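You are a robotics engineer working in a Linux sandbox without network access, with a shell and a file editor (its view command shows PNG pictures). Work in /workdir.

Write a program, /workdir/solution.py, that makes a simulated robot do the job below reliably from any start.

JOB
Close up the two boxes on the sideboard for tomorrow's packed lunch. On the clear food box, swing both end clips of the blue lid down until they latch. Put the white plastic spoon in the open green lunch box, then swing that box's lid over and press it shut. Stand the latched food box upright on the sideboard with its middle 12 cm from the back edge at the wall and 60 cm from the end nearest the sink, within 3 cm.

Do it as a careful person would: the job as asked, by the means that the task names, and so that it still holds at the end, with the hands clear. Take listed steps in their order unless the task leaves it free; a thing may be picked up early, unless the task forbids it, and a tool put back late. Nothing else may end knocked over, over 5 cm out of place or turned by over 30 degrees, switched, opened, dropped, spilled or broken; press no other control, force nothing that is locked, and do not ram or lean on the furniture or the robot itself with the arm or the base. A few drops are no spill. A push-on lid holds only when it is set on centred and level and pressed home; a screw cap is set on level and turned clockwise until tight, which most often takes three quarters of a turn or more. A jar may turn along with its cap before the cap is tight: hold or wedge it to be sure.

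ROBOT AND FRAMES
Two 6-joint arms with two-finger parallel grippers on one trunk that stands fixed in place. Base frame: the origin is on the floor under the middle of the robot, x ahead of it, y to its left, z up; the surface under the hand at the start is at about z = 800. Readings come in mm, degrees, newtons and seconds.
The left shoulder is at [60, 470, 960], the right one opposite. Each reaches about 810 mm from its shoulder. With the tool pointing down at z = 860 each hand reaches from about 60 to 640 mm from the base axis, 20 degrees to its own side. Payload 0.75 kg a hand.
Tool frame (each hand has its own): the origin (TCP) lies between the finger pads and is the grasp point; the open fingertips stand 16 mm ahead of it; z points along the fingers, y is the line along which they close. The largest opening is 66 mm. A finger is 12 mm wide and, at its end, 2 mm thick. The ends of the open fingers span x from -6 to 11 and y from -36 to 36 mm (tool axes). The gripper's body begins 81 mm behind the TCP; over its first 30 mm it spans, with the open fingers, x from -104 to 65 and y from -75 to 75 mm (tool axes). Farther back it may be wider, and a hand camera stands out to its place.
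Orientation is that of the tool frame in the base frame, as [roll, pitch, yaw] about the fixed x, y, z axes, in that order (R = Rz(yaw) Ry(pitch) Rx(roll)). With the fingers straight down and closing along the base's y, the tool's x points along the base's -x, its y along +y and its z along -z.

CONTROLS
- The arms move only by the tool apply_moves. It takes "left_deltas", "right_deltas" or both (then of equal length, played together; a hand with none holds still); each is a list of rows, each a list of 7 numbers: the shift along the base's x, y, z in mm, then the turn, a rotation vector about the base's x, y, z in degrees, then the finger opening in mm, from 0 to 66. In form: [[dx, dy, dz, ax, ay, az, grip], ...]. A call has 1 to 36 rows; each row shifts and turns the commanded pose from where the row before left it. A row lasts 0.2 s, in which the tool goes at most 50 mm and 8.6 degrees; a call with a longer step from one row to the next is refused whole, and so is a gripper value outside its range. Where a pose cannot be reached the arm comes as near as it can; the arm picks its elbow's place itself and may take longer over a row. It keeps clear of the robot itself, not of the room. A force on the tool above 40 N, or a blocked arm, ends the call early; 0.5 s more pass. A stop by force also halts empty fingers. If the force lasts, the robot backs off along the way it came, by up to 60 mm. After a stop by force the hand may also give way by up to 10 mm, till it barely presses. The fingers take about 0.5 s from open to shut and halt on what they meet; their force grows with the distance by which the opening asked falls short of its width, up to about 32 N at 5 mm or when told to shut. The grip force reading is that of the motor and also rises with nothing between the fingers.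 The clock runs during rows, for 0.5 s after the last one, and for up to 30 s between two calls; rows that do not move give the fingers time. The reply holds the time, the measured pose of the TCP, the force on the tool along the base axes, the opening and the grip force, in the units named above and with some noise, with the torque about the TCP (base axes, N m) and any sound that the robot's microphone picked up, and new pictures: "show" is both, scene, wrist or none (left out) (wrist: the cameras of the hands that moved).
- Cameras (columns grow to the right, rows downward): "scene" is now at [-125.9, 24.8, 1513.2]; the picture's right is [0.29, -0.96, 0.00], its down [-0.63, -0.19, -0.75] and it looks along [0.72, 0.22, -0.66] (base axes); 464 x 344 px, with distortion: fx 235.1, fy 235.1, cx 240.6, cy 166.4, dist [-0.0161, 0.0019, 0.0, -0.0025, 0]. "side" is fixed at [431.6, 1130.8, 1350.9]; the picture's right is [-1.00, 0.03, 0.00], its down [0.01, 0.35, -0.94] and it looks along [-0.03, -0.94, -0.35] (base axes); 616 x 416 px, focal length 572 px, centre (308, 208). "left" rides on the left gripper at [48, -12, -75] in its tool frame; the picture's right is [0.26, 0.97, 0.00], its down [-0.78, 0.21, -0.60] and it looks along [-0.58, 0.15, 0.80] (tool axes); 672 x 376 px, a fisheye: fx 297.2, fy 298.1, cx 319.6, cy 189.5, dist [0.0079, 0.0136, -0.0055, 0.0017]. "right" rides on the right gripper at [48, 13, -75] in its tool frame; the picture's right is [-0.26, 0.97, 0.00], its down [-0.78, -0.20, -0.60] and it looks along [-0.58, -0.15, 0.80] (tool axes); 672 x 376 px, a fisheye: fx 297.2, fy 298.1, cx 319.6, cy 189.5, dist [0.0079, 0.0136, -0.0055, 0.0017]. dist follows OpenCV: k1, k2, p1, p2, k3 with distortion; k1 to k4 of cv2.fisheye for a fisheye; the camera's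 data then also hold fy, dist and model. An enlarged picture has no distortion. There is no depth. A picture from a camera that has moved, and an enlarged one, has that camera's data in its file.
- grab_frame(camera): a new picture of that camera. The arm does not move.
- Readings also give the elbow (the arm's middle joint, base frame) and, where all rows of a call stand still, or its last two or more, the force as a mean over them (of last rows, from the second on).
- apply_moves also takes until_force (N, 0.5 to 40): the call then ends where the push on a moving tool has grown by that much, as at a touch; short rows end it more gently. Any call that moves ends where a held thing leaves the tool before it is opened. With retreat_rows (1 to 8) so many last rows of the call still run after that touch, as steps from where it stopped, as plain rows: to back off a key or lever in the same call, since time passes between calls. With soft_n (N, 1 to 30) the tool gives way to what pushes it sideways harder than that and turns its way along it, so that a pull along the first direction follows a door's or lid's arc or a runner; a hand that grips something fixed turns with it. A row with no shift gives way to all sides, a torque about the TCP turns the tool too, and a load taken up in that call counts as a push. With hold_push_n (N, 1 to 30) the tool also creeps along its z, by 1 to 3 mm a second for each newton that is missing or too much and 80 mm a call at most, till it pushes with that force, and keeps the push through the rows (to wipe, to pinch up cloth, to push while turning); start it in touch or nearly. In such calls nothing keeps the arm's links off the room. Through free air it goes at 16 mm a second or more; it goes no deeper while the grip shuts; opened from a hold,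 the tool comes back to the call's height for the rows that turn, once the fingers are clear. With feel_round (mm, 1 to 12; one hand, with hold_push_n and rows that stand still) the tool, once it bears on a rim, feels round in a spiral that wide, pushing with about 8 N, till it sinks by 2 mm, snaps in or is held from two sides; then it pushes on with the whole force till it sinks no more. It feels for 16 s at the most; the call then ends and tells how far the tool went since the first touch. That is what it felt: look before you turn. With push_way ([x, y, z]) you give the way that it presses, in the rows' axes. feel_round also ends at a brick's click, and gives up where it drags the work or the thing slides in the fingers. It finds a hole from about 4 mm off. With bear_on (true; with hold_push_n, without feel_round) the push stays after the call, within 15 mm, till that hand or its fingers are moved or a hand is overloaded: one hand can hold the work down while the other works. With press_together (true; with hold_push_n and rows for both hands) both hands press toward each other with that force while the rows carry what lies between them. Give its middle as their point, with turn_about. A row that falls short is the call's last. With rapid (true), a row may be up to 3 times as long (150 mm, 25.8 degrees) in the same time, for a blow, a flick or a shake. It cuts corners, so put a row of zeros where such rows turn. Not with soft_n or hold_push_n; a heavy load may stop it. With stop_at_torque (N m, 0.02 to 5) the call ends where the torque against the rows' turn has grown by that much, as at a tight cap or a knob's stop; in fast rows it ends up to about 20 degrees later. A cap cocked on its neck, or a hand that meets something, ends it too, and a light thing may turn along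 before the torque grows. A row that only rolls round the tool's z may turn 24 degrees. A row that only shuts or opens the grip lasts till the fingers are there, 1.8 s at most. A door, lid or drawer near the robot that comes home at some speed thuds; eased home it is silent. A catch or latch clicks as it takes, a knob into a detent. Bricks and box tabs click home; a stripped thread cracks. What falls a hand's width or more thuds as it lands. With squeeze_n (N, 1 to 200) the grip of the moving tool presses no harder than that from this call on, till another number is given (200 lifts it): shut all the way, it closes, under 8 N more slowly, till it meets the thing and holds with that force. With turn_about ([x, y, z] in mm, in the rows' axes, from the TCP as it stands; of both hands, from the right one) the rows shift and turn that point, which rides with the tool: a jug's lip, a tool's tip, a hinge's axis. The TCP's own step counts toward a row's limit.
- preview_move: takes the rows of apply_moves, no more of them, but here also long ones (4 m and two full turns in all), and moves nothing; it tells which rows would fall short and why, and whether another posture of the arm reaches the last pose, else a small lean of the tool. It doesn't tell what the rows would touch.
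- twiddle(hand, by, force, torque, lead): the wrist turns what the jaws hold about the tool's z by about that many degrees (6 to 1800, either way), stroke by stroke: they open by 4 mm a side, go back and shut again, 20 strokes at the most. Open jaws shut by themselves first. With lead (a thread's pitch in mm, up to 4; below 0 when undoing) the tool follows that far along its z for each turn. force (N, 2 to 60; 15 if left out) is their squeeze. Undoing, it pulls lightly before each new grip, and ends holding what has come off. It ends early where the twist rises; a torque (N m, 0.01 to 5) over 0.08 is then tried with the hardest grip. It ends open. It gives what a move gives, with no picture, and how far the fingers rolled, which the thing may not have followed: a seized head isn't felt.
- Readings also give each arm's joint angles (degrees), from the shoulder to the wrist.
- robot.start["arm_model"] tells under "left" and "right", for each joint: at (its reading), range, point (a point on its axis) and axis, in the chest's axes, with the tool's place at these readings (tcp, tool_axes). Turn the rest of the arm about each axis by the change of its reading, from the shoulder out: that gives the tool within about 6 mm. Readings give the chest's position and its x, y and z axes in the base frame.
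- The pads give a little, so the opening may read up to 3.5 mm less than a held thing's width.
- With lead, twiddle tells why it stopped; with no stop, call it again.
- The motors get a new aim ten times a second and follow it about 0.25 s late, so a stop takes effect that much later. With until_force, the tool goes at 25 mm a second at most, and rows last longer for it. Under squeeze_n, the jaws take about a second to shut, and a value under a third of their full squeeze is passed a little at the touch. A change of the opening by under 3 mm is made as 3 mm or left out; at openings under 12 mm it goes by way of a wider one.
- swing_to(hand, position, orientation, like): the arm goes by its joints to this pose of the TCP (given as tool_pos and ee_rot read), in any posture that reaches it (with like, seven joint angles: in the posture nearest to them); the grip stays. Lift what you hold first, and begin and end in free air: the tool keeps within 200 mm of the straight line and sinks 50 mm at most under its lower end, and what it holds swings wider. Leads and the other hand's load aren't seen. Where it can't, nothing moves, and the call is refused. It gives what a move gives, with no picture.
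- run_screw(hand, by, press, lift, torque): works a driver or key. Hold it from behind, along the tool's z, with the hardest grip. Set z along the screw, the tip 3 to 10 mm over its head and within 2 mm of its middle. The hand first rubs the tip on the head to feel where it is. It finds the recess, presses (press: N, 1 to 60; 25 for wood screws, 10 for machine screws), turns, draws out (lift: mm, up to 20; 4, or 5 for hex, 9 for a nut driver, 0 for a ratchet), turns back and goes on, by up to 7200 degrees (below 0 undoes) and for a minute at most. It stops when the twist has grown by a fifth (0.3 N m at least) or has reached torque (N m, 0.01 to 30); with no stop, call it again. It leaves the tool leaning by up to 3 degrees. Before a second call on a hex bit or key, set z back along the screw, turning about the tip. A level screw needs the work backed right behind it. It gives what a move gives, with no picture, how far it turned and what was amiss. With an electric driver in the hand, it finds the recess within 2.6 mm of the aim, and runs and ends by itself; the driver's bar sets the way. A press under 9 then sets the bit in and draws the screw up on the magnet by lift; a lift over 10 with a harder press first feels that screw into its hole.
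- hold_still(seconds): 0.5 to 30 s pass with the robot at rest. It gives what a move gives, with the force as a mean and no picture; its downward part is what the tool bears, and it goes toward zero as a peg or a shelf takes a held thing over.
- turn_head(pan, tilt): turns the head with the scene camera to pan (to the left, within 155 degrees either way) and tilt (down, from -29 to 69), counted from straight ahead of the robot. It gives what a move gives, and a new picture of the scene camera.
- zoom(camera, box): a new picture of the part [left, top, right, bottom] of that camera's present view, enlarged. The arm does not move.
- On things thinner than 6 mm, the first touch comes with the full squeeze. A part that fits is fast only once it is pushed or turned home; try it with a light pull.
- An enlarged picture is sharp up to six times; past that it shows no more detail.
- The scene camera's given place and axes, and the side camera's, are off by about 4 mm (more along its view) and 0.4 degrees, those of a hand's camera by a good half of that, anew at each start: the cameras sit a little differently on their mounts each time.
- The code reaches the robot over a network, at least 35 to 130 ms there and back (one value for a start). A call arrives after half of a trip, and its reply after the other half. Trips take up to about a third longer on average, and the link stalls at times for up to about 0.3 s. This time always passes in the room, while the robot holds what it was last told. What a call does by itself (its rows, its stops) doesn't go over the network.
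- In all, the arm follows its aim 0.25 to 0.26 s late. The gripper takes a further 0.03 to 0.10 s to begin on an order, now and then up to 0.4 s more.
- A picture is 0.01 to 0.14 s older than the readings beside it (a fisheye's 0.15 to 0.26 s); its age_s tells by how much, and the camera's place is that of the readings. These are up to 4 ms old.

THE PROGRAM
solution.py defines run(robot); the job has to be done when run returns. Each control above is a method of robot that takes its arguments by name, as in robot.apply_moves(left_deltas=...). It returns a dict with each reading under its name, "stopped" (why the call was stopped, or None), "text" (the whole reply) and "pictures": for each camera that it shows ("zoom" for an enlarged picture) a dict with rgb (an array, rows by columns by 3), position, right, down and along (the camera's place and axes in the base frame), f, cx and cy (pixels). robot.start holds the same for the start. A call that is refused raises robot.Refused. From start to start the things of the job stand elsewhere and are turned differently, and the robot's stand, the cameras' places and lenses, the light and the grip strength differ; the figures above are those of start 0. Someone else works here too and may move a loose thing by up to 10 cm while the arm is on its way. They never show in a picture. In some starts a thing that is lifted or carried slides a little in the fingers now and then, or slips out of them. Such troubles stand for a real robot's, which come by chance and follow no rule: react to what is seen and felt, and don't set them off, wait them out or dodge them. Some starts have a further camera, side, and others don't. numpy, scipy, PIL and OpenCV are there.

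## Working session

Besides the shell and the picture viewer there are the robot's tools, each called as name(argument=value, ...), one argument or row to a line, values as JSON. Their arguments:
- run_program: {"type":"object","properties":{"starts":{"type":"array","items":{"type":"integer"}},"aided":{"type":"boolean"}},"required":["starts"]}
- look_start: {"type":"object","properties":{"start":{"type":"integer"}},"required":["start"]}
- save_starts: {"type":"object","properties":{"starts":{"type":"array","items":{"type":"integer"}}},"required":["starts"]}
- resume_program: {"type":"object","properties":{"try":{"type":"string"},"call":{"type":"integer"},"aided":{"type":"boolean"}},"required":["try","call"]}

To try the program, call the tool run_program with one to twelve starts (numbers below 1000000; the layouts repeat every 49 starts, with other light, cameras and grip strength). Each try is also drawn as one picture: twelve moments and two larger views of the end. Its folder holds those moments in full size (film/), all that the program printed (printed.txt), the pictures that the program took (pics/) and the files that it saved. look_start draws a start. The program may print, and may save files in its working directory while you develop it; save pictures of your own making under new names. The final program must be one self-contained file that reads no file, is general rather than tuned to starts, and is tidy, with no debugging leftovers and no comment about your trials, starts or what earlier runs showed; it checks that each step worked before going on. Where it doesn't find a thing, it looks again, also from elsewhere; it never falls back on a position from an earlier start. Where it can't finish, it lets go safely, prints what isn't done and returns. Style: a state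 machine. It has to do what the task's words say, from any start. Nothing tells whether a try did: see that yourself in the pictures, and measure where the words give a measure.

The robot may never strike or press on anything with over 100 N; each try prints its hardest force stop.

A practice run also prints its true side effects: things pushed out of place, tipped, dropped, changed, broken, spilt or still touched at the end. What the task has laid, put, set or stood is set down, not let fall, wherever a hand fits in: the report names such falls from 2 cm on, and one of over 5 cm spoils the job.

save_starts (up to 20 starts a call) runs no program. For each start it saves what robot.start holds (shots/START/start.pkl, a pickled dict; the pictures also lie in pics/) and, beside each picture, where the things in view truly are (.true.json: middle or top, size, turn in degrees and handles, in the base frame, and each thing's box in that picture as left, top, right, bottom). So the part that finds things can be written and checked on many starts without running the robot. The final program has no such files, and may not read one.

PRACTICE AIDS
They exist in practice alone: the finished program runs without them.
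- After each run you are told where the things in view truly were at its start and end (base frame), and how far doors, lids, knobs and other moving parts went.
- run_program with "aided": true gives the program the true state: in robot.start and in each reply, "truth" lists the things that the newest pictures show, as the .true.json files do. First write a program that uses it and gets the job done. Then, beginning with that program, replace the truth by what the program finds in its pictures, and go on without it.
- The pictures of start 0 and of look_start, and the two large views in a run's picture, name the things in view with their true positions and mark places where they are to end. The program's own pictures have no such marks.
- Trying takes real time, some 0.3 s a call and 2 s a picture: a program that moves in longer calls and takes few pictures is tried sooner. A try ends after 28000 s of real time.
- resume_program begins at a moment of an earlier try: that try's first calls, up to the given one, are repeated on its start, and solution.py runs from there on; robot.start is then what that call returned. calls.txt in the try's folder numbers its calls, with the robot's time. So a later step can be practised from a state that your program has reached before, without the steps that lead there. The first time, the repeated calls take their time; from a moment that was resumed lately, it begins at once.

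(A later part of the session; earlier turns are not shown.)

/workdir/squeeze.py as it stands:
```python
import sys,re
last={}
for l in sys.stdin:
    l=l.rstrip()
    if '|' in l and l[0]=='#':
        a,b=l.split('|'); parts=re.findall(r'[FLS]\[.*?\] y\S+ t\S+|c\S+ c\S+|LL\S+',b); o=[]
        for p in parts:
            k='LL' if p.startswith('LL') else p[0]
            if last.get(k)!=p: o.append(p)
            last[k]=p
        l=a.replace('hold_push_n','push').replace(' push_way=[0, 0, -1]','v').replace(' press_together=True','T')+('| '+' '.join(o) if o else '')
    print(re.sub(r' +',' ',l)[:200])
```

```bash
cd /workdir && cat src/a_kin.py src/b_shapes.py src/c_cam.py
```

```text
"""Latch the food box, pack the spoon, shut the lunch box and stand the food box in its place.

Lengths are in mm and angles in degrees, in the robot's base frame unless said otherwise.
"""
from collections import Counter
from contextlib import suppress
from copy import copy
from dataclasses import dataclass
from itertools import product

import cv2
import numpy as np
from scipy.ndimage import binary_fill_holes, distance_transform_edt, map_coordinates
from scipy.optimize import least_squares
from scipy.spatial.transform import Rotation

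TOP = 800.0                                 # height of the sideboard
FROM_WALL, FROM_SINK_END = 120.0, 600.0     # where the food box is to stand
UP = np.array([0.0, 0.0, 1.0])


class Retry(Exception):
    """A step has not worked; the things are to be looked at again."""


# ---------------------------------------------------------------- geometry and kinematics

def unit(v):
    return v / np.linalg.norm(v, axis=-1, keepdims=True)


def wrap(angle):
    return (angle + 180) % 360 - 180


def turn(axis, angle):
    """Rotation matrices about x (0), y (1) or z (2)."""
    a = np.radians(np.asarray(angle, float))
    i, j = (axis + 1) % 3, (axis + 2) % 3
    R = np.zeros(a.shape + (3, 3))
    R[..., axis, axis] = 1
    R[..., i, i] = R[..., j, j] = np.cos(a)
    R[..., j, i] = np.sin(a)
    R[..., i, j] = -np.sin(a)
    return R


def from_vector(v):
    return Rotation.from_rotvec(np.radians(v)).as_matrix()


def to_vector(R):
    return np.degrees(Rotation.from_matrix(R).as_rotvec())


def transposed(R):
    return np.swapaxes(R, -1, -2)


def turned(R, v):
    return (R @ np.asarray(v, float)[..., None])[..., 0]


def xyz(x, y, z):
    return np.stack(np.broadcast_arrays(x, y, z), -1).astype(float)


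def grid(*values):
    """All combinations of the values, one array for each kind."""
    return np.array(list(product(*values)), float).T


def pointing(azimuth, tilt, roll=0.0):
    """The tool pointing down, its tip swung out by tilt toward azimuth; at roll 0 the camera hangs below."""
    return turn(2, azimuth) @ turn(1, 180 - np.asarray(tilt)) @ turn(2, roll)


SHOULDER = {"left": np.array([60.0, 470.0, 960.0]), "right": np.array([60.0, -470.0, 960.0])}
UPPER_ARM, FOREARM, HAND = 305.85, 300.0, 199.7
# Joints: base, upper arm from the vertical, elbow, forearm roll, wrist bend, tool roll.
# The limits keep off the stretched elbow and the straight wrist.
JOINT_LOW = np.array([-120.0, -60, 17, -115, 17, -170])
JOINT_HIGH = np.array([120.0, 80, 150, 115, 120, 170])
JOINT_PLAY = np.array([0.17, 0.85, 0.46, 0.2, 0.2, 0.2])     # how far friction lets each joint trail


def forward(hand, q):
    """Elbow, wrist, TCP and tool axes for joint angles."""
    upper = turn(2, q[..., 0]) @ turn(1, q[..., 1])
    fore = upper @ turn(1, q[..., 2])
    R = fore @ turn(2, q[..., 3]) @ turn(1, q[..., 4]) @ turn(2, q[..., 5])
    elbow = SHOULDER[hand] + UPPER_ARM * upper[..., 2]
    wrist = elbow + FOREARM * fore[..., 2]
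    return elbow, wrist, wrist + HAND * R[..., 2], R


def inverse(hand, p, R):
    """Joint angles for tool poses; a pose out of reach gives a straight elbow."""
    w = p - HAND * R[..., 2] - SHOULDER[hand]
    out, span = np.hypot(w[..., 0], w[..., 1]), np.linalg.norm(w, axis=-1)
    elbow = np.arccos(np.clip((span ** 2 - UPPER_ARM ** 2 - FOREARM ** 2) / (2 * UPPER_ARM * FOREARM), -1, 1))
    lean = np.arctan2(out, w[..., 2]) - np.arctan2(FOREARM * np.sin(elbow), UPPER_ARM + FOREARM * np.cos(elbow))
    base = np.arctan2(w[..., 1], w[..., 0])
    M = transposed(turn(2, np.degrees(base)) @ turn(1, np.degrees(lean + elbow))) @ R
    wrist = (np.arctan2(M[..., 1, 2], M[..., 0, 2]), np.arccos(np.clip(M[..., 2, 2], -1, 1)),
             np.arctan2(M[..., 2, 1], -M[..., 2, 0]))
    return np.degrees(np.stack([base, lean, elbow, *wrist], -1))


def joint_slack(q):
    """Degrees left to the nearest joint limit."""
    return np.minimum(q - JOINT_LOW, JOINT_HIGH - q).min(-1)


# ---------------------------------------------------------------- shapes

def block(xs, ys, zs):
    return grid(xs, ys, zs).T


def ring(half_x, half_y, radius, z):
    """Points round a level rectangle with rounded corners."""
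    a = np.radians(np.concatenate([np.linspace(0, 90, 6) + k for k in (0, 90, 180, 270)]))
    sx, sy = np.repeat([1, -1, -1, 1], 6), np.repeat([1, 1, -1, -1], 6)
    return xyz(sx * (half_x - radius) + radius * np.cos(a), sy * (half_y - radius) + radius * np.sin(a), z)


def slab_distance(points, half_x, half_y, radius, low, high):
    """Signed distance to an upright box with rounded corners."""
    flat = np.abs(points[..., :2]) - [half_x - radius, half_y - radius]
    side = np.linalg.norm(np.maximum(flat, 0), axis=-1) + np.minimum(flat.max(-1), 0) - radius
    level = np.maximum(low - points[..., 2], points[..., 2] - high)
    return np.hypot(np.maximum(side, 0), np.maximum(level, 0)) + np.minimum(np.maximum(side, level), 0)


def hand_parts(gap):
    """Convex parts of a gripper in its tool frame: fingers and their slides first, then the body."""
    finger = np.vstack([block((-3, 9), (0, 2.5), (16,)), block((-18, 26), (0, 22), (-44,))]) + [0, gap / 2, 0]
    slide = block((-21, 30), (0, 25), (-84, -45)) + [0, gap / 2, 0]
    return [finger, finger * [1, -1, 1], slide, slide * [1, -1, 1],
            block((-22, 32), (-75, 75), (-108, -81)), block((-108, -56), (-23, 23), (-140, -82)),
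            block((36, 65), (-22, 22), (-98, -72)), block((-30, 30), (-30, 30), (-200, -108))]


def hand_points(gap):
    """Points over the gripper's surface; each part is a frustum on four lower and four upper corners."""
    points = []
    for part in hand_parts(gap):
        corners = part[np.lexsort((part[:, 1], part[:, 0], part[:, 2]))].reshape(2, 2, 2, 3)
        counts = np.ceil(np.ptp(part, axis=0)[[2, 0, 1]] / (11 if part[:, 2].max() > 0 else 24)).astype(int)
        t = grid(*(np.linspace(0, 1, n + 1) for n in counts)).T
        t = t[((t == 0) | (t == 1)).any(1)]
        weights = np.stack([1 - t, t], -1)
        points.append(np.einsum("ni,nj,nk,ijkd->nd", weights[:, 0], weights[:, 1], weights[:, 2], corners))
    return np.vstack(points)


def arm_parts(arm):
    """Convex parts of a whole arm as it stands, the fingers first."""
    elbow, wrist = forward(arm.name, arm.q)[:2]
    bulk = block((-42, 42), (-42, 42), (-42, 55))
    links = [np.vstack([a + bulk, b + bulk]) for a, b in ((wrist, elbow), (elbow, SHOULDER[arm.name]))]
    return [part @ arm.R.T + arm.p for part in hand_parts(arm.gap)] + links


class Thing:
    """A thing on the sideboard; its state is x, y, yaw and the angles of its hinges."""

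    def __init__(self, state):
        self.state = np.array(state, float)
        self.origin = np.array([*self.state[:2], TOP])
        self.yaw, self.angles = self.state[2], self.state[3:]
        self.R = turn(2, self.yaw)

    def world(self, points):
        return np.asarray(points, float) @ self.R.T + self.origin

    def local(self, points):
        return (points - self.origin) @ self.R

    def parts(self):
        return [self.world(part) for part in self.shape()]

    def moved(self, place, swivel=0.0):
        return type(self)([*place[:2], self.yaw + swivel, *self.angles])

    def bulk(self):
        """Points along a box's edges and round its foot."""
        edges = np.vstack([np.linspace(part, np.roll(part, 1, 0), 4).reshape(-1, 3) for part in self.parts()])
        return np.vstack([edges, self.world(self.FOOT)])


class FoodBox(Thing):
    """Its x runs from clip to clip; the outline that is looked for is that of the blue lid."""

    name = "food box"
    guesses = [(yaw, a, a) for yaw in range(0, 180, 15) for a in (100, 0)]
    limits, least_overlap = (0, 100), 0.88
    HINGE, CLIP, LID_TOP = np.array([86.5, 0, 63]), 22.5, 68.0
    LID = np.vstack([ring(84.5, 49, 27.5, 50.8), ring(84.5, 49, 27.5, 65.5), ring(81.5, 46, 24.5, LID_TOP)])
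    FOOT = ring(78, 43, 24, 5)

    def shape(self):
        flap, hook = block((-1, 1), (-25.5, 25.5), (-self.CLIP, 1)), block((-7, 0), (-21, 21), (-19, -17))
        return [self.LID] + [(part @ turn(1, -angle).T + self.HINGE) * [end, 1, 1]
                             for end, angle in zip((-1, 1), self.angles) for part in (flap, hook)]

    def spots(self):
        """Where fingertips may bear to slide the box."""
        return block((0,), (0,), (self.LID_TOP,))

    def distance(self, points):
        local = self.local(points)
        reach = self.HINGE[0] + self.CLIP * np.sin(np.radians(min(self.angles.max(), 90)))
        return np.minimum(slab_distance(local, 85, 50, 28, 0, 68), slab_distance(local, reach, 25, 1, 50, 67))

    @staticmethod
    def mask(rgb):
        return colour_mask(rgb, 2)


class LunchBox(Thing):
    """Its x runs along the hinge, which lies on its +y side."""

    name = "lunch box"
    guesses = [(yaw, a) for yaw in range(0, 360, 15) for a in (105, 70, 0)]
    limits, least_overlap = (0, 105), 0.88
    HINGE, RIM, LID_TOP = np.array([0, 72.0, 43]), 43.0, 71.5
    LID_DOWN = 1.0      # a lid that is well past the upright falls to this angle
    FOOT = ring(98.7, 62.9, 24, 5)
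    TRAY = np.vstack([ring(105, 69, 24, RIM), FOOT, ring(95.7, 59.9, 21, 0)])
    LID = np.vstack([ring(105, 69, 24, RIM), ring(101.9, 65.8, 24, 66.2), ring(92, 56, 14, LID_TOP)])
    TAB = block((-27, 27), (-74, -67), (46, 52))
    KNUCKLE = block((-75, 75), (64, 77), (40, 47))

    def swung(self, points, angle):
        """Points of the shut lid, carried along to where it is open by an angle."""
        return turned(turn(0, -np.asarray(angle)), points - self.HINGE) + self.HINGE

    def shape(self):
        return [self.TRAY, self.KNUCKLE, self.swung(self.LID, self.angles[0]), self.swung(self.TAB, self.angles[0])]

    def spots(self):
        """Where fingertips may bear to slide the box: on its floor while it is open, else on its lid."""
        if self.angles[0] > 15:
            return block((-40, 0, 40), range(-36, 37, 12), (4,))
        return block((0,), (0,), (self.LID_TOP,))

    @staticmethod
    def outside(local):
        """How far points lie outside the tray's inner walls, seen from above."""
        return slab_distance(local, 98, 62, 22, -500, 500)

    def contains(self, spoon):
        return self.outside(self.local(np.vstack(spoon.parts()))).max() < 6

    def tray_distance(self, points):
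        local = self.local(points)
        return np.maximum(slab_distance(local, 105, 69, 24, 0, self.RIM), -self.outside(local))

    def lid_distance(self, points, angle):
        local = (self.local(points) - self.HINGE) @ turn(0, -angle) + self.HINGE
        shell = np.maximum(slab_distance(local, 101, 65, 20, 46, 68) - 3, -slab_distance(local, 101, 65, 22, -500, 68))
        return np.minimum(shell, slab_distance(local + [0, 70, 0], 27, 4, 1, 43, 52))

    def distance(self, points):
        return np.minimum(self.tray_distance(points), self.lid_distance(points, self.angles[0]))

    @staticmethod
    def mask(rgb):
        return colour_mask(rgb, 1)


class Spoon(Thing):
    """Its x runs from the handle to the bowl."""

    name = "spoon"
    guesses = [(yaw,) for yaw in range(0, 360, 8)]
    limits, least_overlap = (0, 0), 0.72
    ROUND = np.radians(np.arange(0, 360, 20))
    BOWL = np.vstack([xyz(52 + 27.5 * np.cos(ROUND), 17.2 * np.sin(ROUND), 9.5 + np.cos(ROUND)), xyz(52, [-6, 6], 1)])
    WAIST = block((-20,), (-4.7, 4.7), (6, 8))
    HANDLE = np.vstack([block((-78.5,), (-3, 3), (0, 2)), block((-73,), (-6.8, 6.8), (0, 2)), WAIST])
    NECK = np.vstack([WAIST, block((29,), (-3, 3), (9.5, 11.5))])

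    def shape(self):
        return [self.BOWL, self.HANDLE, self.NECK]

    def distance(self, points):
        return slab_distance(self.local(points), 79, 14, 12, 0, 12)

    @staticmethod
    def mask(rgb):
        return white_mask(rgb)


# ---------------------------------------------------------------- pictures

def colour_cast(rgb):
    """The commonest nearly grey colour of a picture, which is that of walls, floor and grippers."""
    pixels = cv2.blur(rgb.astype(np.float32), (5, 5))[::4, ::4].reshape(-1, 3)
    pixels = pixels[(pixels.min(1) > 15) & (pixels.max(1) < 245)]
    tints, cast = np.log(pixels / pixels[:, 1:2]), np.array([-0.05, 0, 0])
    for within in (0.2, 0.15, 0.1, 0.08):
        cast = np.median(np.vstack([cast, tints[np.abs(tints - cast).max(1) < within]]), 0)
    return np.exp(cast)


class Camera:
    """A picture, freed of its colour cast, with its camera model."""

    def __init__(self, picture, cast=None):
        self.cast = colour_cast(picture["rgb"]) if cast is None else cast
        self.rgb = np.minimum(picture["rgb"] / self.cast, 255).astype(np.uint8)
        self.position = np.array(picture["position"], float)
        u, _, v = np.linalg.svd(np.array([picture["right"], picture["down"], picture["along"]], float))
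        self.axes = u @ v
        self.focal = np.array([picture["f"], picture.get("fy", picture["f"])], float)
        self.centre = np.array([picture["cx"], picture["cy"]], float)
        self.dist = np.array(picture.get("dist", [0.0] * 5), float)
        self.fisheye = picture.get("model") == "fisheye"

    def corrected(self, about, error):
        """This picture as taken by a hand that stands off its reading by a shift and a turn."""
        camera, R = copy(self), from_vector(error[3:])
        camera.position, camera.axes = about + error[:3] + R @ (self.position - about), self.axes @ R.T
        return camera

    def project(self, points):
        x, y, z = np.moveaxis((points - self.position) @ self.axes.T, -1, 0)
        if self.fisheye:
            r = np.maximum(np.hypot(x, y), 1e-9)
            angle = np.arctan2(r, z)
            gain = angle * np.polyval([*self.dist[3::-1], 1], np.minimum(angle, 1.4) ** 2) / r
            u, v = x * gain, y * gain
        else:
            k1, k2, p1, p2, k3 = self.dist
            a, b = np.clip(x / np.maximum(z, 1), -3, 3), np.clip(y / np.maximum(z, 1), -3, 3)
            r2 = np.minimum(a * a + b * b, 2.5)
            gain = 1 + r2 * (k1 + r2 * (k2 + r2 * k3))
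            u = a * gain + 2 * p1 * a * b + p2 * (r2 + 2 * a * a)
            v = b * gain + 2 * p2 * a * b + p1 * (r2 + 2 * b * b)
        return np.stack([u, v], -1) * self.focal + self.centre

    def on_plane(self, pixels, height):
        """Where the rays through some pixels meet a level plane."""
        flat = ((np.asarray(pixels, float) - self.centre) / self.focal).reshape(-1, 1, 2)
        undistort = cv2.fisheye.undistortPoints if self.fisheye else cv2.undistortPoints
        rays = xyz(*undistort(flat, np.eye(3), self.dist).reshape(-1, 2).T, 1) @ self.axes
        return self.position + rays * ((height - self.position[2]) / np.minimum(rays[:, 2:], -1e-3))

    def sample(self, image, points):
        pixels = self.project(points)
        return map_coordinates(image, [pixels[..., 1] - 0.5, pixels[..., 0] - 0.5], order=1)
```

```bash
cd /workdir && cat src/d_see.py src/d_zroom.py src/e_arm.py src/rec.py
```

```text
HAND_SPREAD = np.array([8.0, 8, 8, 3, 3, 3])       # how far a hand tends to stand off its reading, as shift and turn


def smooth(rgb):
    return cv2.GaussianBlur(rgb.astype(np.float32), (0, 0), 0.8)


def grown(mask, pixels):
    return cv2.dilate(mask.astype(np.uint8), np.ones((2 * pixels + 1,) * 2, np.uint8)) > 0


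def colour_mask(rgb, channel):
    image = smooth(rgb)
    return (image[..., channel] - np.delete(image, channel, 2).max(2)) / (image[..., channel] + 25) > 0.11


def white_mask(rgb):
    """What is much whiter than its surroundings and than the wood, and not broad."""
    image, reach = smooth(rgb), rgb.shape[1] // 8
    white, red = image.min(2), image[..., 0]
    wood = np.median(np.r_[0, white[(0.88 * red > image[..., 2] + 3) & (red > image[..., 1])]])
    padded = np.pad(np.maximum(white, wood), reach, constant_values=wood).astype(np.uint8)
    ground = cv2.medianBlur(padded, 2 * reach + 1)[reach:-reach, reach:-reach].astype(np.float32)
    peak = cv2.dilate(white, np.ones((7, 7), np.uint8))
    return (white > 1.35 * ground + 10) & (white > 0.5 * (ground + peak))


def patches(mask, least):
    count, labels, stats, _ = cv2.connectedComponentsWithStats(mask.astype(np.uint8))
    return [labels == k for k in range(1, count) if stats[k, cv2.CC_STAT_AREA] >= least]


def outline(parts, eye):
    """The edge of a union of convex parts seen from an eye, as weights on their stacked corners."""
    corners = np.vstack(parts)
    ahead = unit(corners.mean(0) - eye)
    side = unit(np.cross(ahead, [0.3, 0.2, 1]))
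    seen = (corners - eye) @ np.array([side, np.cross(ahead, side), ahead]).T
    flat = (1000 * seen[:, :2] / np.maximum(seen[:, 2:], 1)).astype(np.float32)
    firsts = np.cumsum([0] + [len(part) for part in parts])
    hulls = [a + cv2.convexHull(flat[a:b], returnPoints=False).ravel() for a, b in zip(firsts, firsts[1:])]
    single, loops, bare = np.eye(len(corners)), [], []
    for hull in hulls:
        loops.append(np.vstack([np.linspace(single[i], single[j], int(np.linalg.norm(corners[i] - corners[j]) / 4) + 1,
                                            endpoint=False) for i, j in zip(hull, np.roll(hull, -1))]))
        at = loops[-1] @ corners - eye
        at = 1000 * at @ np.array([side, np.cross(ahead, side)]).T / np.maximum(at @ ahead, 1)[:, None]
        free = np.ones(len(at), bool)
        for other in hulls:
            if other is not hull and len(other) > 2:
                edges = unit(flat[np.roll(other, -1)] - flat[other] + 1e-6)
                offsets = at[:, None] - flat[other]
                free &= (edges[:, 0] * offsets[..., 1] - edges[:, 1] * offsets[..., 0]).min(1) < 0.3
        bare.append(loops[-1][free])
    return np.vstack(bare)


def silhouette(parts, camera):
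    image = np.zeros(camera.rgb.shape[:2], np.uint8)
    for part in parts:
        if camera.fisheye:
            part = np.linspace(part[:, None], part[None], 5).reshape(-1, 3)
        part = part[(part - camera.position) @ camera.axes[2] > 4]
        if len(part) > 2:
            hull = cv2.convexHull(np.round(8 * (camera.project(part) - 0.5)).astype(np.int32))
            cv2.fillConvexPoly(image, hull, 1, shift=3)
    return image > 0


class Sight:
    """A thing's colour mask in one picture, less what stands in front of it, for fitting an outline."""

    def __init__(self, camera, mask, blockers=()):
        self.camera = camera
        self.hidden = grown(silhouette(blockers, camera), 9)
        self.hidden[:3] = self.hidden[-3:] = self.hidden[:, :3] = self.hidden[:, -3:] = True
        if camera.fisheye:
            rows, columns = np.indices(mask.shape)
            self.hidden |= np.hypot(columns - camera.centre[0], rows - camera.centre[1]) > 1.06 * camera.focal[0]
        self.mask = binary_fill_holes(mask)
        edge = self.mask & grown(~self.mask, 1) & ~self.hidden
        depth = cv2.distanceTransform((~edge).astype(np.uint8), cv2.DIST_L2, 5).astype(float)
        self.distance = np.clip(np.where(self.mask, -depth, depth) - 0.5, -200, 200)

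    def visible(self, points):
        return self.camera.sample((~self.hidden).astype(np.float32), points) > 0.99

    def match(self, parts):
        """Overlap of a model with the mask, from 0 to 1, and the share of the model that is in view."""
        model = silhouette(parts, self.camera)
        shown = model & ~self.hidden
        near = grown(model, int(0.12 * np.sqrt(model.sum())) + 2) & self.mask & ~self.hidden
        edge = outline(parts, self.camera.position) @ np.vstack(parts)
        return (shown & near).sum() / max((shown | near).sum(), 1), self.visible(edge).mean()

    def fit(self, model, start, spread, offset=0.0):
        """The values near start, within about their spread, for which model(values) best fits the mask."""
        values = start + offset * spread
        for scale in (20, 10, 5, 2.5, 1.5, 1.5):
            parts = model(values)
            weights = outline(parts, self.camera.position)
            weights = weights[self.visible(weights @ np.vstack(parts))]

            def misfit(trial):
                pixels = self.camera.project(weights @ np.vstack(model(trial))) - 0.5
                off = map_coordinates(self.distance, pixels.T[::-1], order=1, mode="nearest")
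                return np.r_[np.sign(off) * scale * np.sqrt(np.log1p((off / scale) ** 2)), 5 * (trial - start) / spread]

            steps = np.diag(np.minimum(spread, 10) / 50)
            values = least_squares(misfit, values, max_nfev=10, xtol=1e-4, ftol=1e-3, jac=lambda at: np.array(
                [(misfit(at + d) - misfit(at - d)) / (2 * d.max()) for d in steps]).T).x
        return values

    def best_fit(self, model, start, spread):
        """A fit and its overlap; while that is poor, the search sets out anew from beside the start."""
        best = (start, -1.0)
        for offset in [0.0, *np.random.default_rng(0).normal(0, 0.7, (6, len(start)))]:
            if best[1] < 0.91:
                values = self.fit(model, start, spread, offset)
                overlap = self.match(model(values))[0]
                best = (values, overlap) if overlap > best[1] + 0.02 else best
        return best


class Eye:
    """A hand's camera in its tool frame, for telling beforehand what it would see."""

    def __init__(self, camera, arm):
        self.camera = copy(camera)
        self.camera.position, self.camera.axes = (camera.position - arm.p) @ arm.R, camera.axes @ arm.R
        self.sights = {}

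    def doubt(self, thing, pose, gap):
        """By about how many mm the TCP's place stays uncertain after a look at a thing from a pose."""
        if gap not in self.sights:
            self.sights[gap] = Sight(self.camera, np.zeros(self.camera.rgb.shape[:2], bool), hand_parts(gap)[:4])
        parts = [(part - pose[0]) @ pose[1] for part in thing.parts()]
        edge = outline(parts, self.camera.position) @ np.vstack(parts)
        along = np.roll(edge, -1, 0) - edge
        across = unit(np.cross(edge - self.camera.position, along) + 1e-9)
        used = self.sights[gap].visible(edge) & (np.linalg.norm(along, axis=1) < 5)
        rows = np.c_[across, np.radians(np.cross(edge, across))][used]
        return np.sqrt(np.trace(np.linalg.inv(rows.T @ rows / 10 + np.diag(HAND_SPREAD ** -2))[:3, :3]))


def fitted(thing, sight, free=None):
    """A thing as it best fits a sight; with free, only so many of its state's first values may change."""
    kind, start = type(thing), thing.state[:free]
    kept, spread = thing.state[len(start):], np.array([150.0, 150, 100, 50, 50])[:len(start)]
    state = np.r_[sight.fit(lambda values: kind(np.r_[values, kept]).parts(), start, spread), kept]
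    return kind(np.r_[state[:3], np.clip(state[3:], *kind.limits)])


def search(kind, camera, blockers=(), yaw=None):
    """Poses in which a thing may lie in a picture, the likeliest first; given a yaw, only those near it."""
    mask, found = kind.mask(camera.rgb), []
    sight = Sight(camera, mask, blockers)
    height = TOP + np.vstack(kind([0, 0, *kind.guesses[-1]]).shape())[:, 2].mean()
    for patch in patches(mask & ~sight.hidden, 25):
        spots = camera.on_plane(np.argwhere(patch)[:, ::-1] + 0.5, height)
        middle, trials = spots.mean(0), []
        if not (150 < middle[0] < 950 and abs(middle[1]) < 750 and 60 < np.ptp(spots, axis=0).max() < 600):
            continue
        for guess in kind.guesses:
            if yaw is not None and abs(wrap(guess[0] - yaw)) > 60:
                continue
            thing = kind([*middle[:2], *guess])
            for _ in range(2):
                pixels = np.argwhere(silhouette(thing.parts(), camera) & ~sight.hidden)[:, ::-1] + 0.5
                if len(pixels):
                    thing = kind([*(thing.origin + middle - camera.on_plane(pixels, height).mean(0))[:2], *guess])
            model = silhouette(thing.parts(), camera) & ~sight.hidden
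            trials.append(((model & patch).sum() / (model | patch).sum(), thing))
        trials.sort(key=lambda trial: -trial[0])
        found += [fitted(thing, sight) for overlap, thing in trials[:4] if overlap > 0.35]
    return sorted(found, key=lambda thing: -sight.match(thing.parts())[0])


def wood_mask(camera, things):
    """Where a picture has the sideboard's reddish colour, which is sampled round the things on it."""
    image = smooth(camera.rgb)
    redness = (image[..., 0] - image[..., 1]) / (image[..., 0] + image[..., 1] + 8)
    around = xyz(*grid(range(-150, 151, 15), range(-150, 151, 15)), 0)
    samples = np.array([camera.sample(redness, thing.origin + around) for thing in things])
    wood = np.median(samples[samples != 0])
    return redness > 0.4 * wood + 0.6 * np.median(redness[redness < wood - 0.04])


def commonest(values):
    """The middle of the densest 10 mm of some values, and how many lie there."""
    near = np.abs(values[:, None] - values) < 5
    best = near[near.sum(1).argmax()]
    return values[best].mean(), best.sum()


class Room(Thing):
    """The sideboard, framed at the corner of its back edge (x = 0) and its sink end (y = 0)."""

    DEPTH, CELL = 420, 10.0
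    MAP_CORNER = np.array([-DEPTH, -1100.0, 0])
    clutter = None

    @classmethod
    def find(cls, camera, things, blockers):
        xs, ys = np.arange(150, 1100, 2.0), np.arange(-500, 900, 2.0)
        plane = xyz(xs[:, None], ys, TOP)
        wood = (camera.sample(wood_mask(camera, things).astype(float), plane) > 0.5).astype(np.uint8)
        wood = max(patches(cv2.morphologyEx(wood, cv2.MORPH_OPEN, np.ones((7, 7), np.uint8)), 1), key=np.sum, default=None)
        if wood is None:
            return None
        covered = grown(silhouette([*blockers, *(part for thing in things for part in thing.parts())], camera), 3)
        free = camera.sample((~covered).astype(float), plane) > 0.5
        back = np.array([plane[np.flatnonzero(line)[-1], j] for j, line in enumerate(wood.T)
                         if line.any() and free[np.flatnonzero(line)[-1], j]])[::3]
        end = np.array([plane[i, np.flatnonzero(line)[-1]] for i, line in enumerate(wood)
                        if line.any() and free[i, np.flatnonzero(line)[-1]]])
        if min(len(back), len(end)) < 40:
            return None
        yaw = max(np.arange(-20, 20.1, 0.5), key=lambda a: commonest(back @ turn(2, a)[:, 0])[1])
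        depth = back @ turn(2, yaw)[:, 0]
        back = back[np.abs(depth - commonest(depth)[0]) < 7]
        R = turn(2, -np.degrees(np.arctan(np.polyfit(back[:, 1], back[:, 0], 1)[0])))
        x = (back @ R[:, 0]).mean()
        end = end[np.abs(end @ R[:, 0] - x + 200) < 180]
        if len(back) < 30 or len(end) < 30:
            return None
        y, count = commonest(end @ R[:, 1])
        return cls([*(R @ [x, y, 0])[:2], to_vector(R)[2]]) if count >= 25 else None

    def map_clutter(self, camera, things, blockers):
        """What is neither wood, nor smooth wall, nor a thing of the job is taken to stand on the top."""
        light = np.log(cv2.GaussianBlur(camera.rgb.astype(np.float32), (0, 0), 1.2).mean(2) + 15)
        even = np.hypot(*np.gradient(light)) < 0.016
        labels = cv2.connectedComponents(even.astype(np.uint8), connectivity=4)[1]
        pixels = camera.project(self.world(xyz(0, *grid(range(-1000, 0, 40), (260, 300))))).astype(int)
        pixels = np.clip(pixels, 0, np.array(labels.shape[::-1]) - 1)
        wall = even & np.isin(labels, labels[pixels[:, 1], pixels[:, 0]])
        known = [np.vstack([part, part * [1, 1, 0] + TOP * UP]) for thing in things for part in thing.parts()]
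        solid = ~(wood_mask(camera, things) | grown(wall, 2) | grown(silhouette([*known, *blockers], camera), 3))
        solid = cv2.morphologyEx(solid.astype(np.uint8), cv2.MORPH_OPEN, np.ones((5, 5), np.uint8)).astype(float)
        cells = self.MAP_CORNER + self.CELL * np.moveaxis(np.indices((43, 116, 32)), 0, -1)
        column = np.cumprod(camera.sample(solid, self.world(cells)) > 0.5, axis=2) > 0
        on_top = (cells[..., 0] > 20 - self.DEPTH) & (cells[..., 0] < -20) & (cells[..., 1] < -20)
        lowered = np.roll(column & (cells[..., 2] >= 60), -6, axis=2)       # a thing's far side shows above its near one
        filled = on_top & (lowered | column[..., 2:3] & (cells[..., 2] <= 50)) & (cells[..., 2] <= 180)
        filled[0, 0, 0] = True
        self.clutter = self.CELL * distance_transform_edt(~filled) - 20

    def goal(self):
        return self.world([-FROM_WALL, -FROM_SINK_END, 0])

    def distance(self, points):
        """To the wall, the cupboard over the sideboard, its handles and the other things on the top."""
        local = self.local(points)
        fixed = np.minimum.reduce([-local[..., 0], slab_distance(local + [0, 700, 0], 340, 405, 1, 452, 2000),
                                   slab_distance(local + [0, 700, 0], 385, 60, 1, 480, 2000)])
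        cells = (local - self.MAP_CORNER) / self.CELL
        inside = np.clip(cells, 0, np.array(self.clutter.shape) - 1)
        other = map_coordinates(self.clutter, np.moveaxis(inside, -1, 0), order=1)
        return np.minimum(fixed, other + self.CELL * np.linalg.norm(cells - inside, axis=-1))


# ---------------------------------------------------------------- moving the arms

class Arm:
    """One arm: its readings, and the rows that take it along a path in spite of its joints' friction."""

    def __init__(self, name, reply):
        self.name = name
        self.grip = 66.0
        self.lag = np.zeros(6)
        self.error = np.zeros(6)
        self.read(reply)
        self.aim = self.q

    def read(self, reply):
        self.p = np.array(reply[f"{self.name}_tool_pos"], float)
        self.R = Rotation.from_euler("xyz", reply[f"{self.name}_ee_rot"], degrees=True).as_matrix()
        self.q = inverse(self.name, self.p, self.R)
        self.gap = reply[f"{self.name}_finger_gap"]
        self.force = np.array(reply[f"{self.name}_force"], float)

    def command(self, pose):
        """The reading at which the hand truly has a pose, by the error that its camera last showed."""
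        return pose[0] - self.error[:3], from_vector(self.error[3:]).T @ pose[1]

    def true_pose(self):
        return self.p + self.error[:3], from_vector(self.error[3:]) @ self.R

    def line(self, poses, step):
        """Joint angles, one set a row, along straight lines from the present aim through the poses."""
        p0, R0 = forward(self.name, self.aim)[2:]
        path = []
        for p, R in poses:
            swing = to_vector(R @ R0.T)
            n = int(np.ceil(max(np.linalg.norm(p - p0) / step, np.linalg.norm(swing) / 5, 0.1)))
            t = np.arange(1, n + 1)[:, None] / n
            path.extend(inverse(self.name, p0 + t * (p - p0), from_vector(t * swing) @ R0))
            p0, R0 = p, R
        return path

    def sweep(self, postures):
        """Joint angles, one set a row, from the present aim through the postures."""
        q0, path = self.aim, []
        for q in postures:
            p, R = forward(self.name, np.linspace(q0, q, 13))[2:]
            shift = np.linalg.norm(np.diff(p, axis=0), axis=1).max()
            swing = np.linalg.norm(to_vector(R[1:] @ transposed(R[:-1])), axis=1).max()
            n = int(np.ceil(12 * max(shift / 32, swing / 6.5, np.abs(q - q0).max() / 90, 0.01)))
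            path.extend(np.linspace(q0, q, n + 1)[1:])
            q0 = q
        return path

    def order(self, q):
        """The pose to ask for so that the joints come to some angles, or as near as the elbow allows."""
        q = q + self.lag
        q[2] = max(q[2], JOINT_LOW[2] - 4)
        return forward(self.name, q)[2:]

    def rows(self, path, lead):
        """The rows for a path; each joint's command runs ahead of it by its play, or by the share lead of it."""
        p0, R0 = self.order(self.aim)
        rows, anchor = [], self.aim.copy()
        self.lag = self.lag * (lead > 0)
        for q in path:
            moving = np.abs(q - anchor) > 0.08
            self.lag = np.where(moving & (self.lag * (q - anchor) <= 0), lead * JOINT_PLAY * np.sign(q - anchor), self.lag)
            anchor = np.where(moving, q, anchor)
            p, R = self.order(q)
            shift, swing = p - p0, to_vector(R @ R0.T)
            n = int(max(np.linalg.norm(shift) / 49, np.linalg.norm(swing) / 8.5)) + 1
            rows += [[*(shift / n).tolist(), *(swing / n).tolist(), self.grip]] * n
            p0, R0, self.aim = p, R, q
        return rows

    def still(self):
        return [0.0] * 6 + [self.grip]


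class Body:
    """The robot's controls, with the newest readings and what the microphone has picked up."""

    def __init__(self, robot):
        self.robot = robot
        self.arms = {name: Arm(name, robot.start) for name in SHOULDER}
        self.clicks = 0
        self.head = None

    def call(self, control, **arguments):
        reply = getattr(self.robot, control)(**arguments)
        if "left_tool_pos" in reply:
            for arm in self.arms.values():
                arm.read(reply)
        self.clicks += sum(line.count("click") for line in reply["text"].splitlines() if "heard" in line)
        return reply

    def follow(self, paths, loaded=False, rest=2, lead=1.0, **options):
        """Play joint paths on one arm or both; tells whether they ran to their end.

        An arm that is loaded stands off its aim, so its readings do not replace the aim.
        """
        rows = {arm: arm.rows(path, lead) for arm, path in paths.items()}
        count = max(map(len, rows.values())) + rest
        rows = {arm: some + [arm.still()] * (count - len(some)) for arm, some in rows.items()}
        for first in range(0, count, 36):
            deltas = {f"{arm.name}_deltas": some[first:first + 36] for arm, some in rows.items()}
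            reply = self.call("apply_moves", **deltas, **options)
            reset = "is now the measured one" in reply["text"]
            stopped = bool(reply["stopped"]) or "out of reach" in reply["text"]
            if stopped or reset:
                break
        for arm in paths:
            if reset:
                arm.lag = JOINT_PLAY * [0, 1, 1, 0, 0, 0]
            if reset or stopped or not loaded:
                arm.aim = arm.q
        return not stopped

    def move(self, arm, *poses, step=20.0, **options):
        return self.follow({arm: arm.line(poses, step)}, **options)

    def settle(self, targets):
        """Correct arms in free air until they read the poses asked for."""
        for _ in range(4):
            off = {arm: arm.line([pose], 2) for arm, pose in targets.items() if np.linalg.norm(arm.p - pose[0]) > 2.2}
            if not off or not self.follow(off, lead=0.4):
                return

    def squeeze(self, ways, enough):
        """Push with both hands, each its way and step by step, till enough() or till they push as hard as they may.

        Only the base joints turn, for they have little friction to add to the force that is read.
        An arm that would swing across its way just holds against the other.
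        """
        swings = {arm: unit(np.cross(UP, arm.p - SHOULDER[arm.name])) @ unit(way) for arm, way in ways.items()}
        best = max(map(abs, swings.values()))
        steps = {arm: np.sign(swing) * np.eye(6)[0] for arm, swing in swings.items() if abs(swing) > 0.75 * best}
        for _ in range(14):
            paths = {arm: np.linspace(arm.aim, arm.aim + step / len(steps) ** 0.5, 3) for arm, step in steps.items()}
            if enough() or not self.follow(paths, loaded=True, lead=0, rest=1):
                return
            if min(np.linalg.norm(arm.force) for arm in paths) > 33:
                return

    def grip(self, arm, opening, **options):
        arm.grip = float(opening)
        self.call("apply_moves", **{f"{arm.name}_deltas": [arm.still()] * 3}, **options)

    def turn_head(self, way):
        if way != self.head:
            self.call("turn_head", **way)
            self.head = way

    def picture(self, camera):
        return Camera(self.call("grab_frame", camera=camera)["pictures"][camera])

    def enlarged(self, camera, view, points):
        """An enlarged picture round some points, given the camera's whole view."""
        height, width = view.rgb.shape[:2]
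        pixels = view.project(points)
        middle = (pixels.min(0) + pixels.max(0)) / 2
        size = np.array([width, height]) * np.clip(1.2 * (np.ptp(pixels, axis=0) / [width, height]).max(), 1 / 6, 1)
        corner = np.clip(middle - size / 2, 0, [width, height] - size)
        box = [int(v) for v in (*corner, *(corner + size))]
        return Camera(self.call("zoom", camera=camera, box=box)["pictures"]["zoom"], view.cast)


import pickle, sys, traceback
class Recorder:
    def __init__(s, robot):
        s.robot=robot; s.start=robot.start; s.Refused=robot.Refused; s.log=[(('start',{}),dict(robot.start))]; s.T={}; s.n=0; s.take(robot.start); s.verbose=True
    def take(s,r):
        for t in r.get('truth',[]) or []:
            if t['name']=='lid' and t['size'][0]<100: continue
            s.T[t['name']]=t
    def state(s):
        T=s.T; o=''
        for n,k in(('food box','F'),('lunch box','L'),('plastic spoon','S')):
            if n in T: o+=' %s%s y%d t%s'%(k,[int(x) for x in T[n]['centre']],T[n]['yaw'],T[n]['tilt'])
        for n,k in(('left food box clip','c'),('right food box clip','c'),('lunch box lid','LL')):
            if n in T: o+=' %s%s'%(k,T[n]['now'])
        return o.replace(', ',',')
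    def __getattr__(s,name):
        f=getattr(s.robot,name)
        def g(**kw):
            s.n+=1; r=f(**kw); s.take(r); s.log.append(((name,kw),dict(r)))
            if name in('apply_moves','hold_still'):
                o='#%d t%.0f'%(s.n,r['t'])
                for h in('left','right'):
                    if h+'_deltas' in kw: o+=' %s%d %s F%s g%.0f'%(h[0],len(kw[h+'_deltas']),[round(x) for x in r[h+'_tool_pos']],[round(x) for x in r[h+'_force']],r[h+'_finger_gap'])
                print(o.replace(', ',','),*[f'{k}={v}' for k,v in kw.items() if 'deltas' not in k],'|'+s.state())
                for line in r['text'].split('\n'):
                    if line.strip() and not line.startswith(('left_','right_','t:','chest','head','left joints','right joints','stops so far')): print('   !',line[:200])
            else: print('#%d'%s.n,name,kw)
            return r
        return g
def recorded(main):
    def run(robot):
        out=sys.stdout; sys.stdout=open('out.txt','w',buffering=1); R=Recorder(robot)
        np.set_printoptions(suppress=True,precision=1,linewidth=200)
        A=[]; old=Job.align
        def align(self,arm,thing,*a,**k):
            rec=dict(start=arm.error.copy(),thing=(type(thing).__name__,thing.state),hand=arm.name,p=arm.p,R=arm.R,held=[self.load.points@arm.R.T+arm.p] if self.load else [])
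            n=R.n+1
            try: return old(self,arm,thing,*a,**k)
            finally:
                if n<len(R.log):
                    pic=R.log[n][1]['pictures'][arm.name]; rec.update(n=n,pic=pic,error=arm.error.copy(),blockers=self.blockers(Camera(pic)),q=arm.q); A.append(rec)
        Job.align=align
        try: main(R)
        except Exception: traceback.print_exc(file=sys.stdout); print(traceback.format_exc()[-600:],file=out)
        finally:
            pickle.dump(R.log,open('log.pkl','wb')); pickle.dump(A,open('aligns.pkl','wb')); sys.stdout=out
    return run
```

```bash
cd /workdir && cat t23.py t7.py lib.py brief.py show.sh
```

```text
from t7 import *
for s in map(int,sys.argv[1:]):
    R,F,L,S=world(s); F=FoodBox([*F.state[:3],0,0]); P=Planner(R,F,L); t0=time.time()
    pk,g=P.spoon_move(S); put=P.spoon_put(pk.hand,g); h=pk.hand
    lean=np.degrees(np.arcsin(pk.poses[1][1][2,1]))
    pts=np.vstack([hand_points(8),(np.vstack(S.parts())-pk.poses[1][0])@pk.poses[1][1]]); t1=time.time()
    q0,q1=inverse(h,*pk.poses[0]),inverse(h,*put.poses[0]); st=[q0,*P.route(h,q0,q1,pts,(),True)]
    q=np.vstack([np.linspace(a,b,10) for a,b in zip(st,st[1:])]); p=R.local(forward(h,q)[2]); t2=time.time()
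    a=P.aside(h,g)
    print('%2d %s pick %2.0f lean %3.0f al %3d put %2.0f | len %4.0f zmax %3.0f edge %4.0f clear %3.0f elbow %2.0f  %.0fs %.0fs'%(s,h[0],pk.score,lean,g[0],put.score,np.linalg.norm(np.diff(p,axis=0),axis=1).sum(),p[:,2].max(),p[:,0].min()+420,clearance(h,q,pts,P.obstacles()).min(),q[:,2].min(),t1-t0,t2-t1),a and R.local(a.poses[0][0]).round(),flush=True)
from lib import *
from tab import truth
import os
def world(s):
    T=truth(s); T.setdefault('left food box clip',{'now':100}); T.setdefault('right food box clip',{'now':100})
    F,L,S=things_of(T); R=Room([*(F.origin[:2]+[247,620]),0])
    cells=R.MAP_CORNER+R.CELL*np.moveaxis(np.indices((43,116,32)),0,-1)
    f=((abs(cells[...,0]+75)<60)&(abs(cells[...,1]+80)<60)&(cells[...,2]<=75))|((abs(cells[...,0]+75)<60)&(abs(cells[...,1]+860)<70)&(cells[...,2]<=180))
    R.clutter=10*distance_transform_edt(~f)-20
    return R,F,L,S
def d(P,k=0):
    if not P: return '   --------      '
    R=P.poses[k][1]; return '%s%3.0f c%2.0f(%4.0f,%2.0f)'%(P.hand[0],P.score,P.clearance,azimuth(R[:,2]),np.degrees(np.arccos(-R[2,2])))
if __name__=='__main__':
  for s in (list(map(int,sys.argv[1:])) or sorted(int(x) for x in os.listdir('shots') if os.path.exists(f'shots/{x}/start.pkl'))):
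    R,F,L,S=world(s); P=Planner(R,F,L); t0=time.time()
    o='%2d y%4d clip %s %s'%(s,L.yaw,d(P.clip('left',1)),'')
    pk,g=P.spoon_move(S); o+=' pick '+d(pk)+' put '+d(pk and P.spoon_put(pk.hand,g))+(' %3d'%g[0] if g else '')
    push=best_of(P.lid_push(h) for h in SHOULDER); o+=' push '+d(push)
    if not push or push.score<15:
        o+=' pinch '+d(best_of(P.lid_pinch(h) for h in SHOULDER)); P.lunch=LunchBox([*L.state[:3],78]); o+=' then '+d(best_of(P.lid_push(h) for h in SHOULDER))
    P.lunch=LunchBox([*L.state[:3],2]); pass
    w=P.food_way(R.goal())
    print(o,'%.0fs'%(time.time()-t0),flush=True)
import glob,pickle,time,sys
for f in sorted(glob.glob('/workdir/src/[a-y]_*.py')): exec(compile(open(f).read(),f,'exec'))
from mont import mont
np.set_printoptions(suppress=True,precision=1,linewidth=200)
def truth_of(r):
    return {t['name']:t for t in r.get('truth',[]) if not(t['name']=='lid' and t['size'][0]<100)}
def things_of(T):
    f,l,s=T['food box'],T['lunch box'],T['plastic spoon']
    return FoodBox([*f['centre'][:2],f['yaw'],T['left food box clip']['now'],T['right food box clip']['now']]),LunchBox([*l['centre'][:2],l['yaw'],T['lunch box lid']['now']]),Spoon([*s['centre'][:2],s['yaw']])
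def drawn(C,parts,mask=None,k=1):
    im=C.rgb[:,:,::-1].copy()
    if mask is not None: im[mask&grown(~mask,1)]=(0,255,255)
    for u in C.project(outline(parts,C.position)@np.vstack(parts)): cv2.circle(im,(int(u[0]),int(u[1])),1,(0,0,255),-1)
    return im
"""One compact block per run: states, trouble, sounds, and the true end."""
import sys,glob,re,pickle,numpy as np
for d in sorted(sum([glob.glob('/workdir/runs/'+a+'*') for a in sys.argv[1:]],[])):
    o=[]; st=None; first=None; prev=''
    for l in open(d+'/out.txt'):
        l=l.strip()
        if l.startswith('=='): o.append(l[3:].replace('latch_clips','LATCH').replace('take_spoon','TAKE').replace('lay_spoon','LAY').replace('swing_lid','SWING').replace('press_lid','PRESS').replace('stand_food_box','STAND').replace('survey','S'))
        elif l.startswith('#'):
            prev=l
            if '|' in l and 'F[' in l.split('|')[1]: st=l.split('|')[1]; first=first or st
        elif l.startswith('!'):
            m=re.search(r'hold_push_n=(\d+)',prev); n=prev.split()[0]
            t=l[2:].replace('heard: ','').replace('the force on the tool passed its limit at','F').replace('(the readings are from after the stop); the commanded pose is now the measured one','').replace('stopped in row','stop')
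            o.append('<%s%s %s>'%(n,'p'+m.group(1) if m else '',t[:90].strip()))
        elif l.startswith(('Looking','Not done','The job','make room','off','push','Traceback','File','*')) or 'Error' in l: o.append('['+re.sub(r' +',' ',l.replace('np.float64',''))[:110]+']')
    print(d.split('/')[-1],' '.join(o)); 
    if st: print('    ',first,'\n    ',st)
#!/bin/bash
# show.sh RUNDIR_PREFIX [from-pattern]
for d in /workdir/runs/$1*; do echo "##### $d"; grep -v "zoom\|grab_frame" $d/out.txt | sed -n "/${2:-.}/,\$p" | python3 /workdir/squeeze.py; done
```

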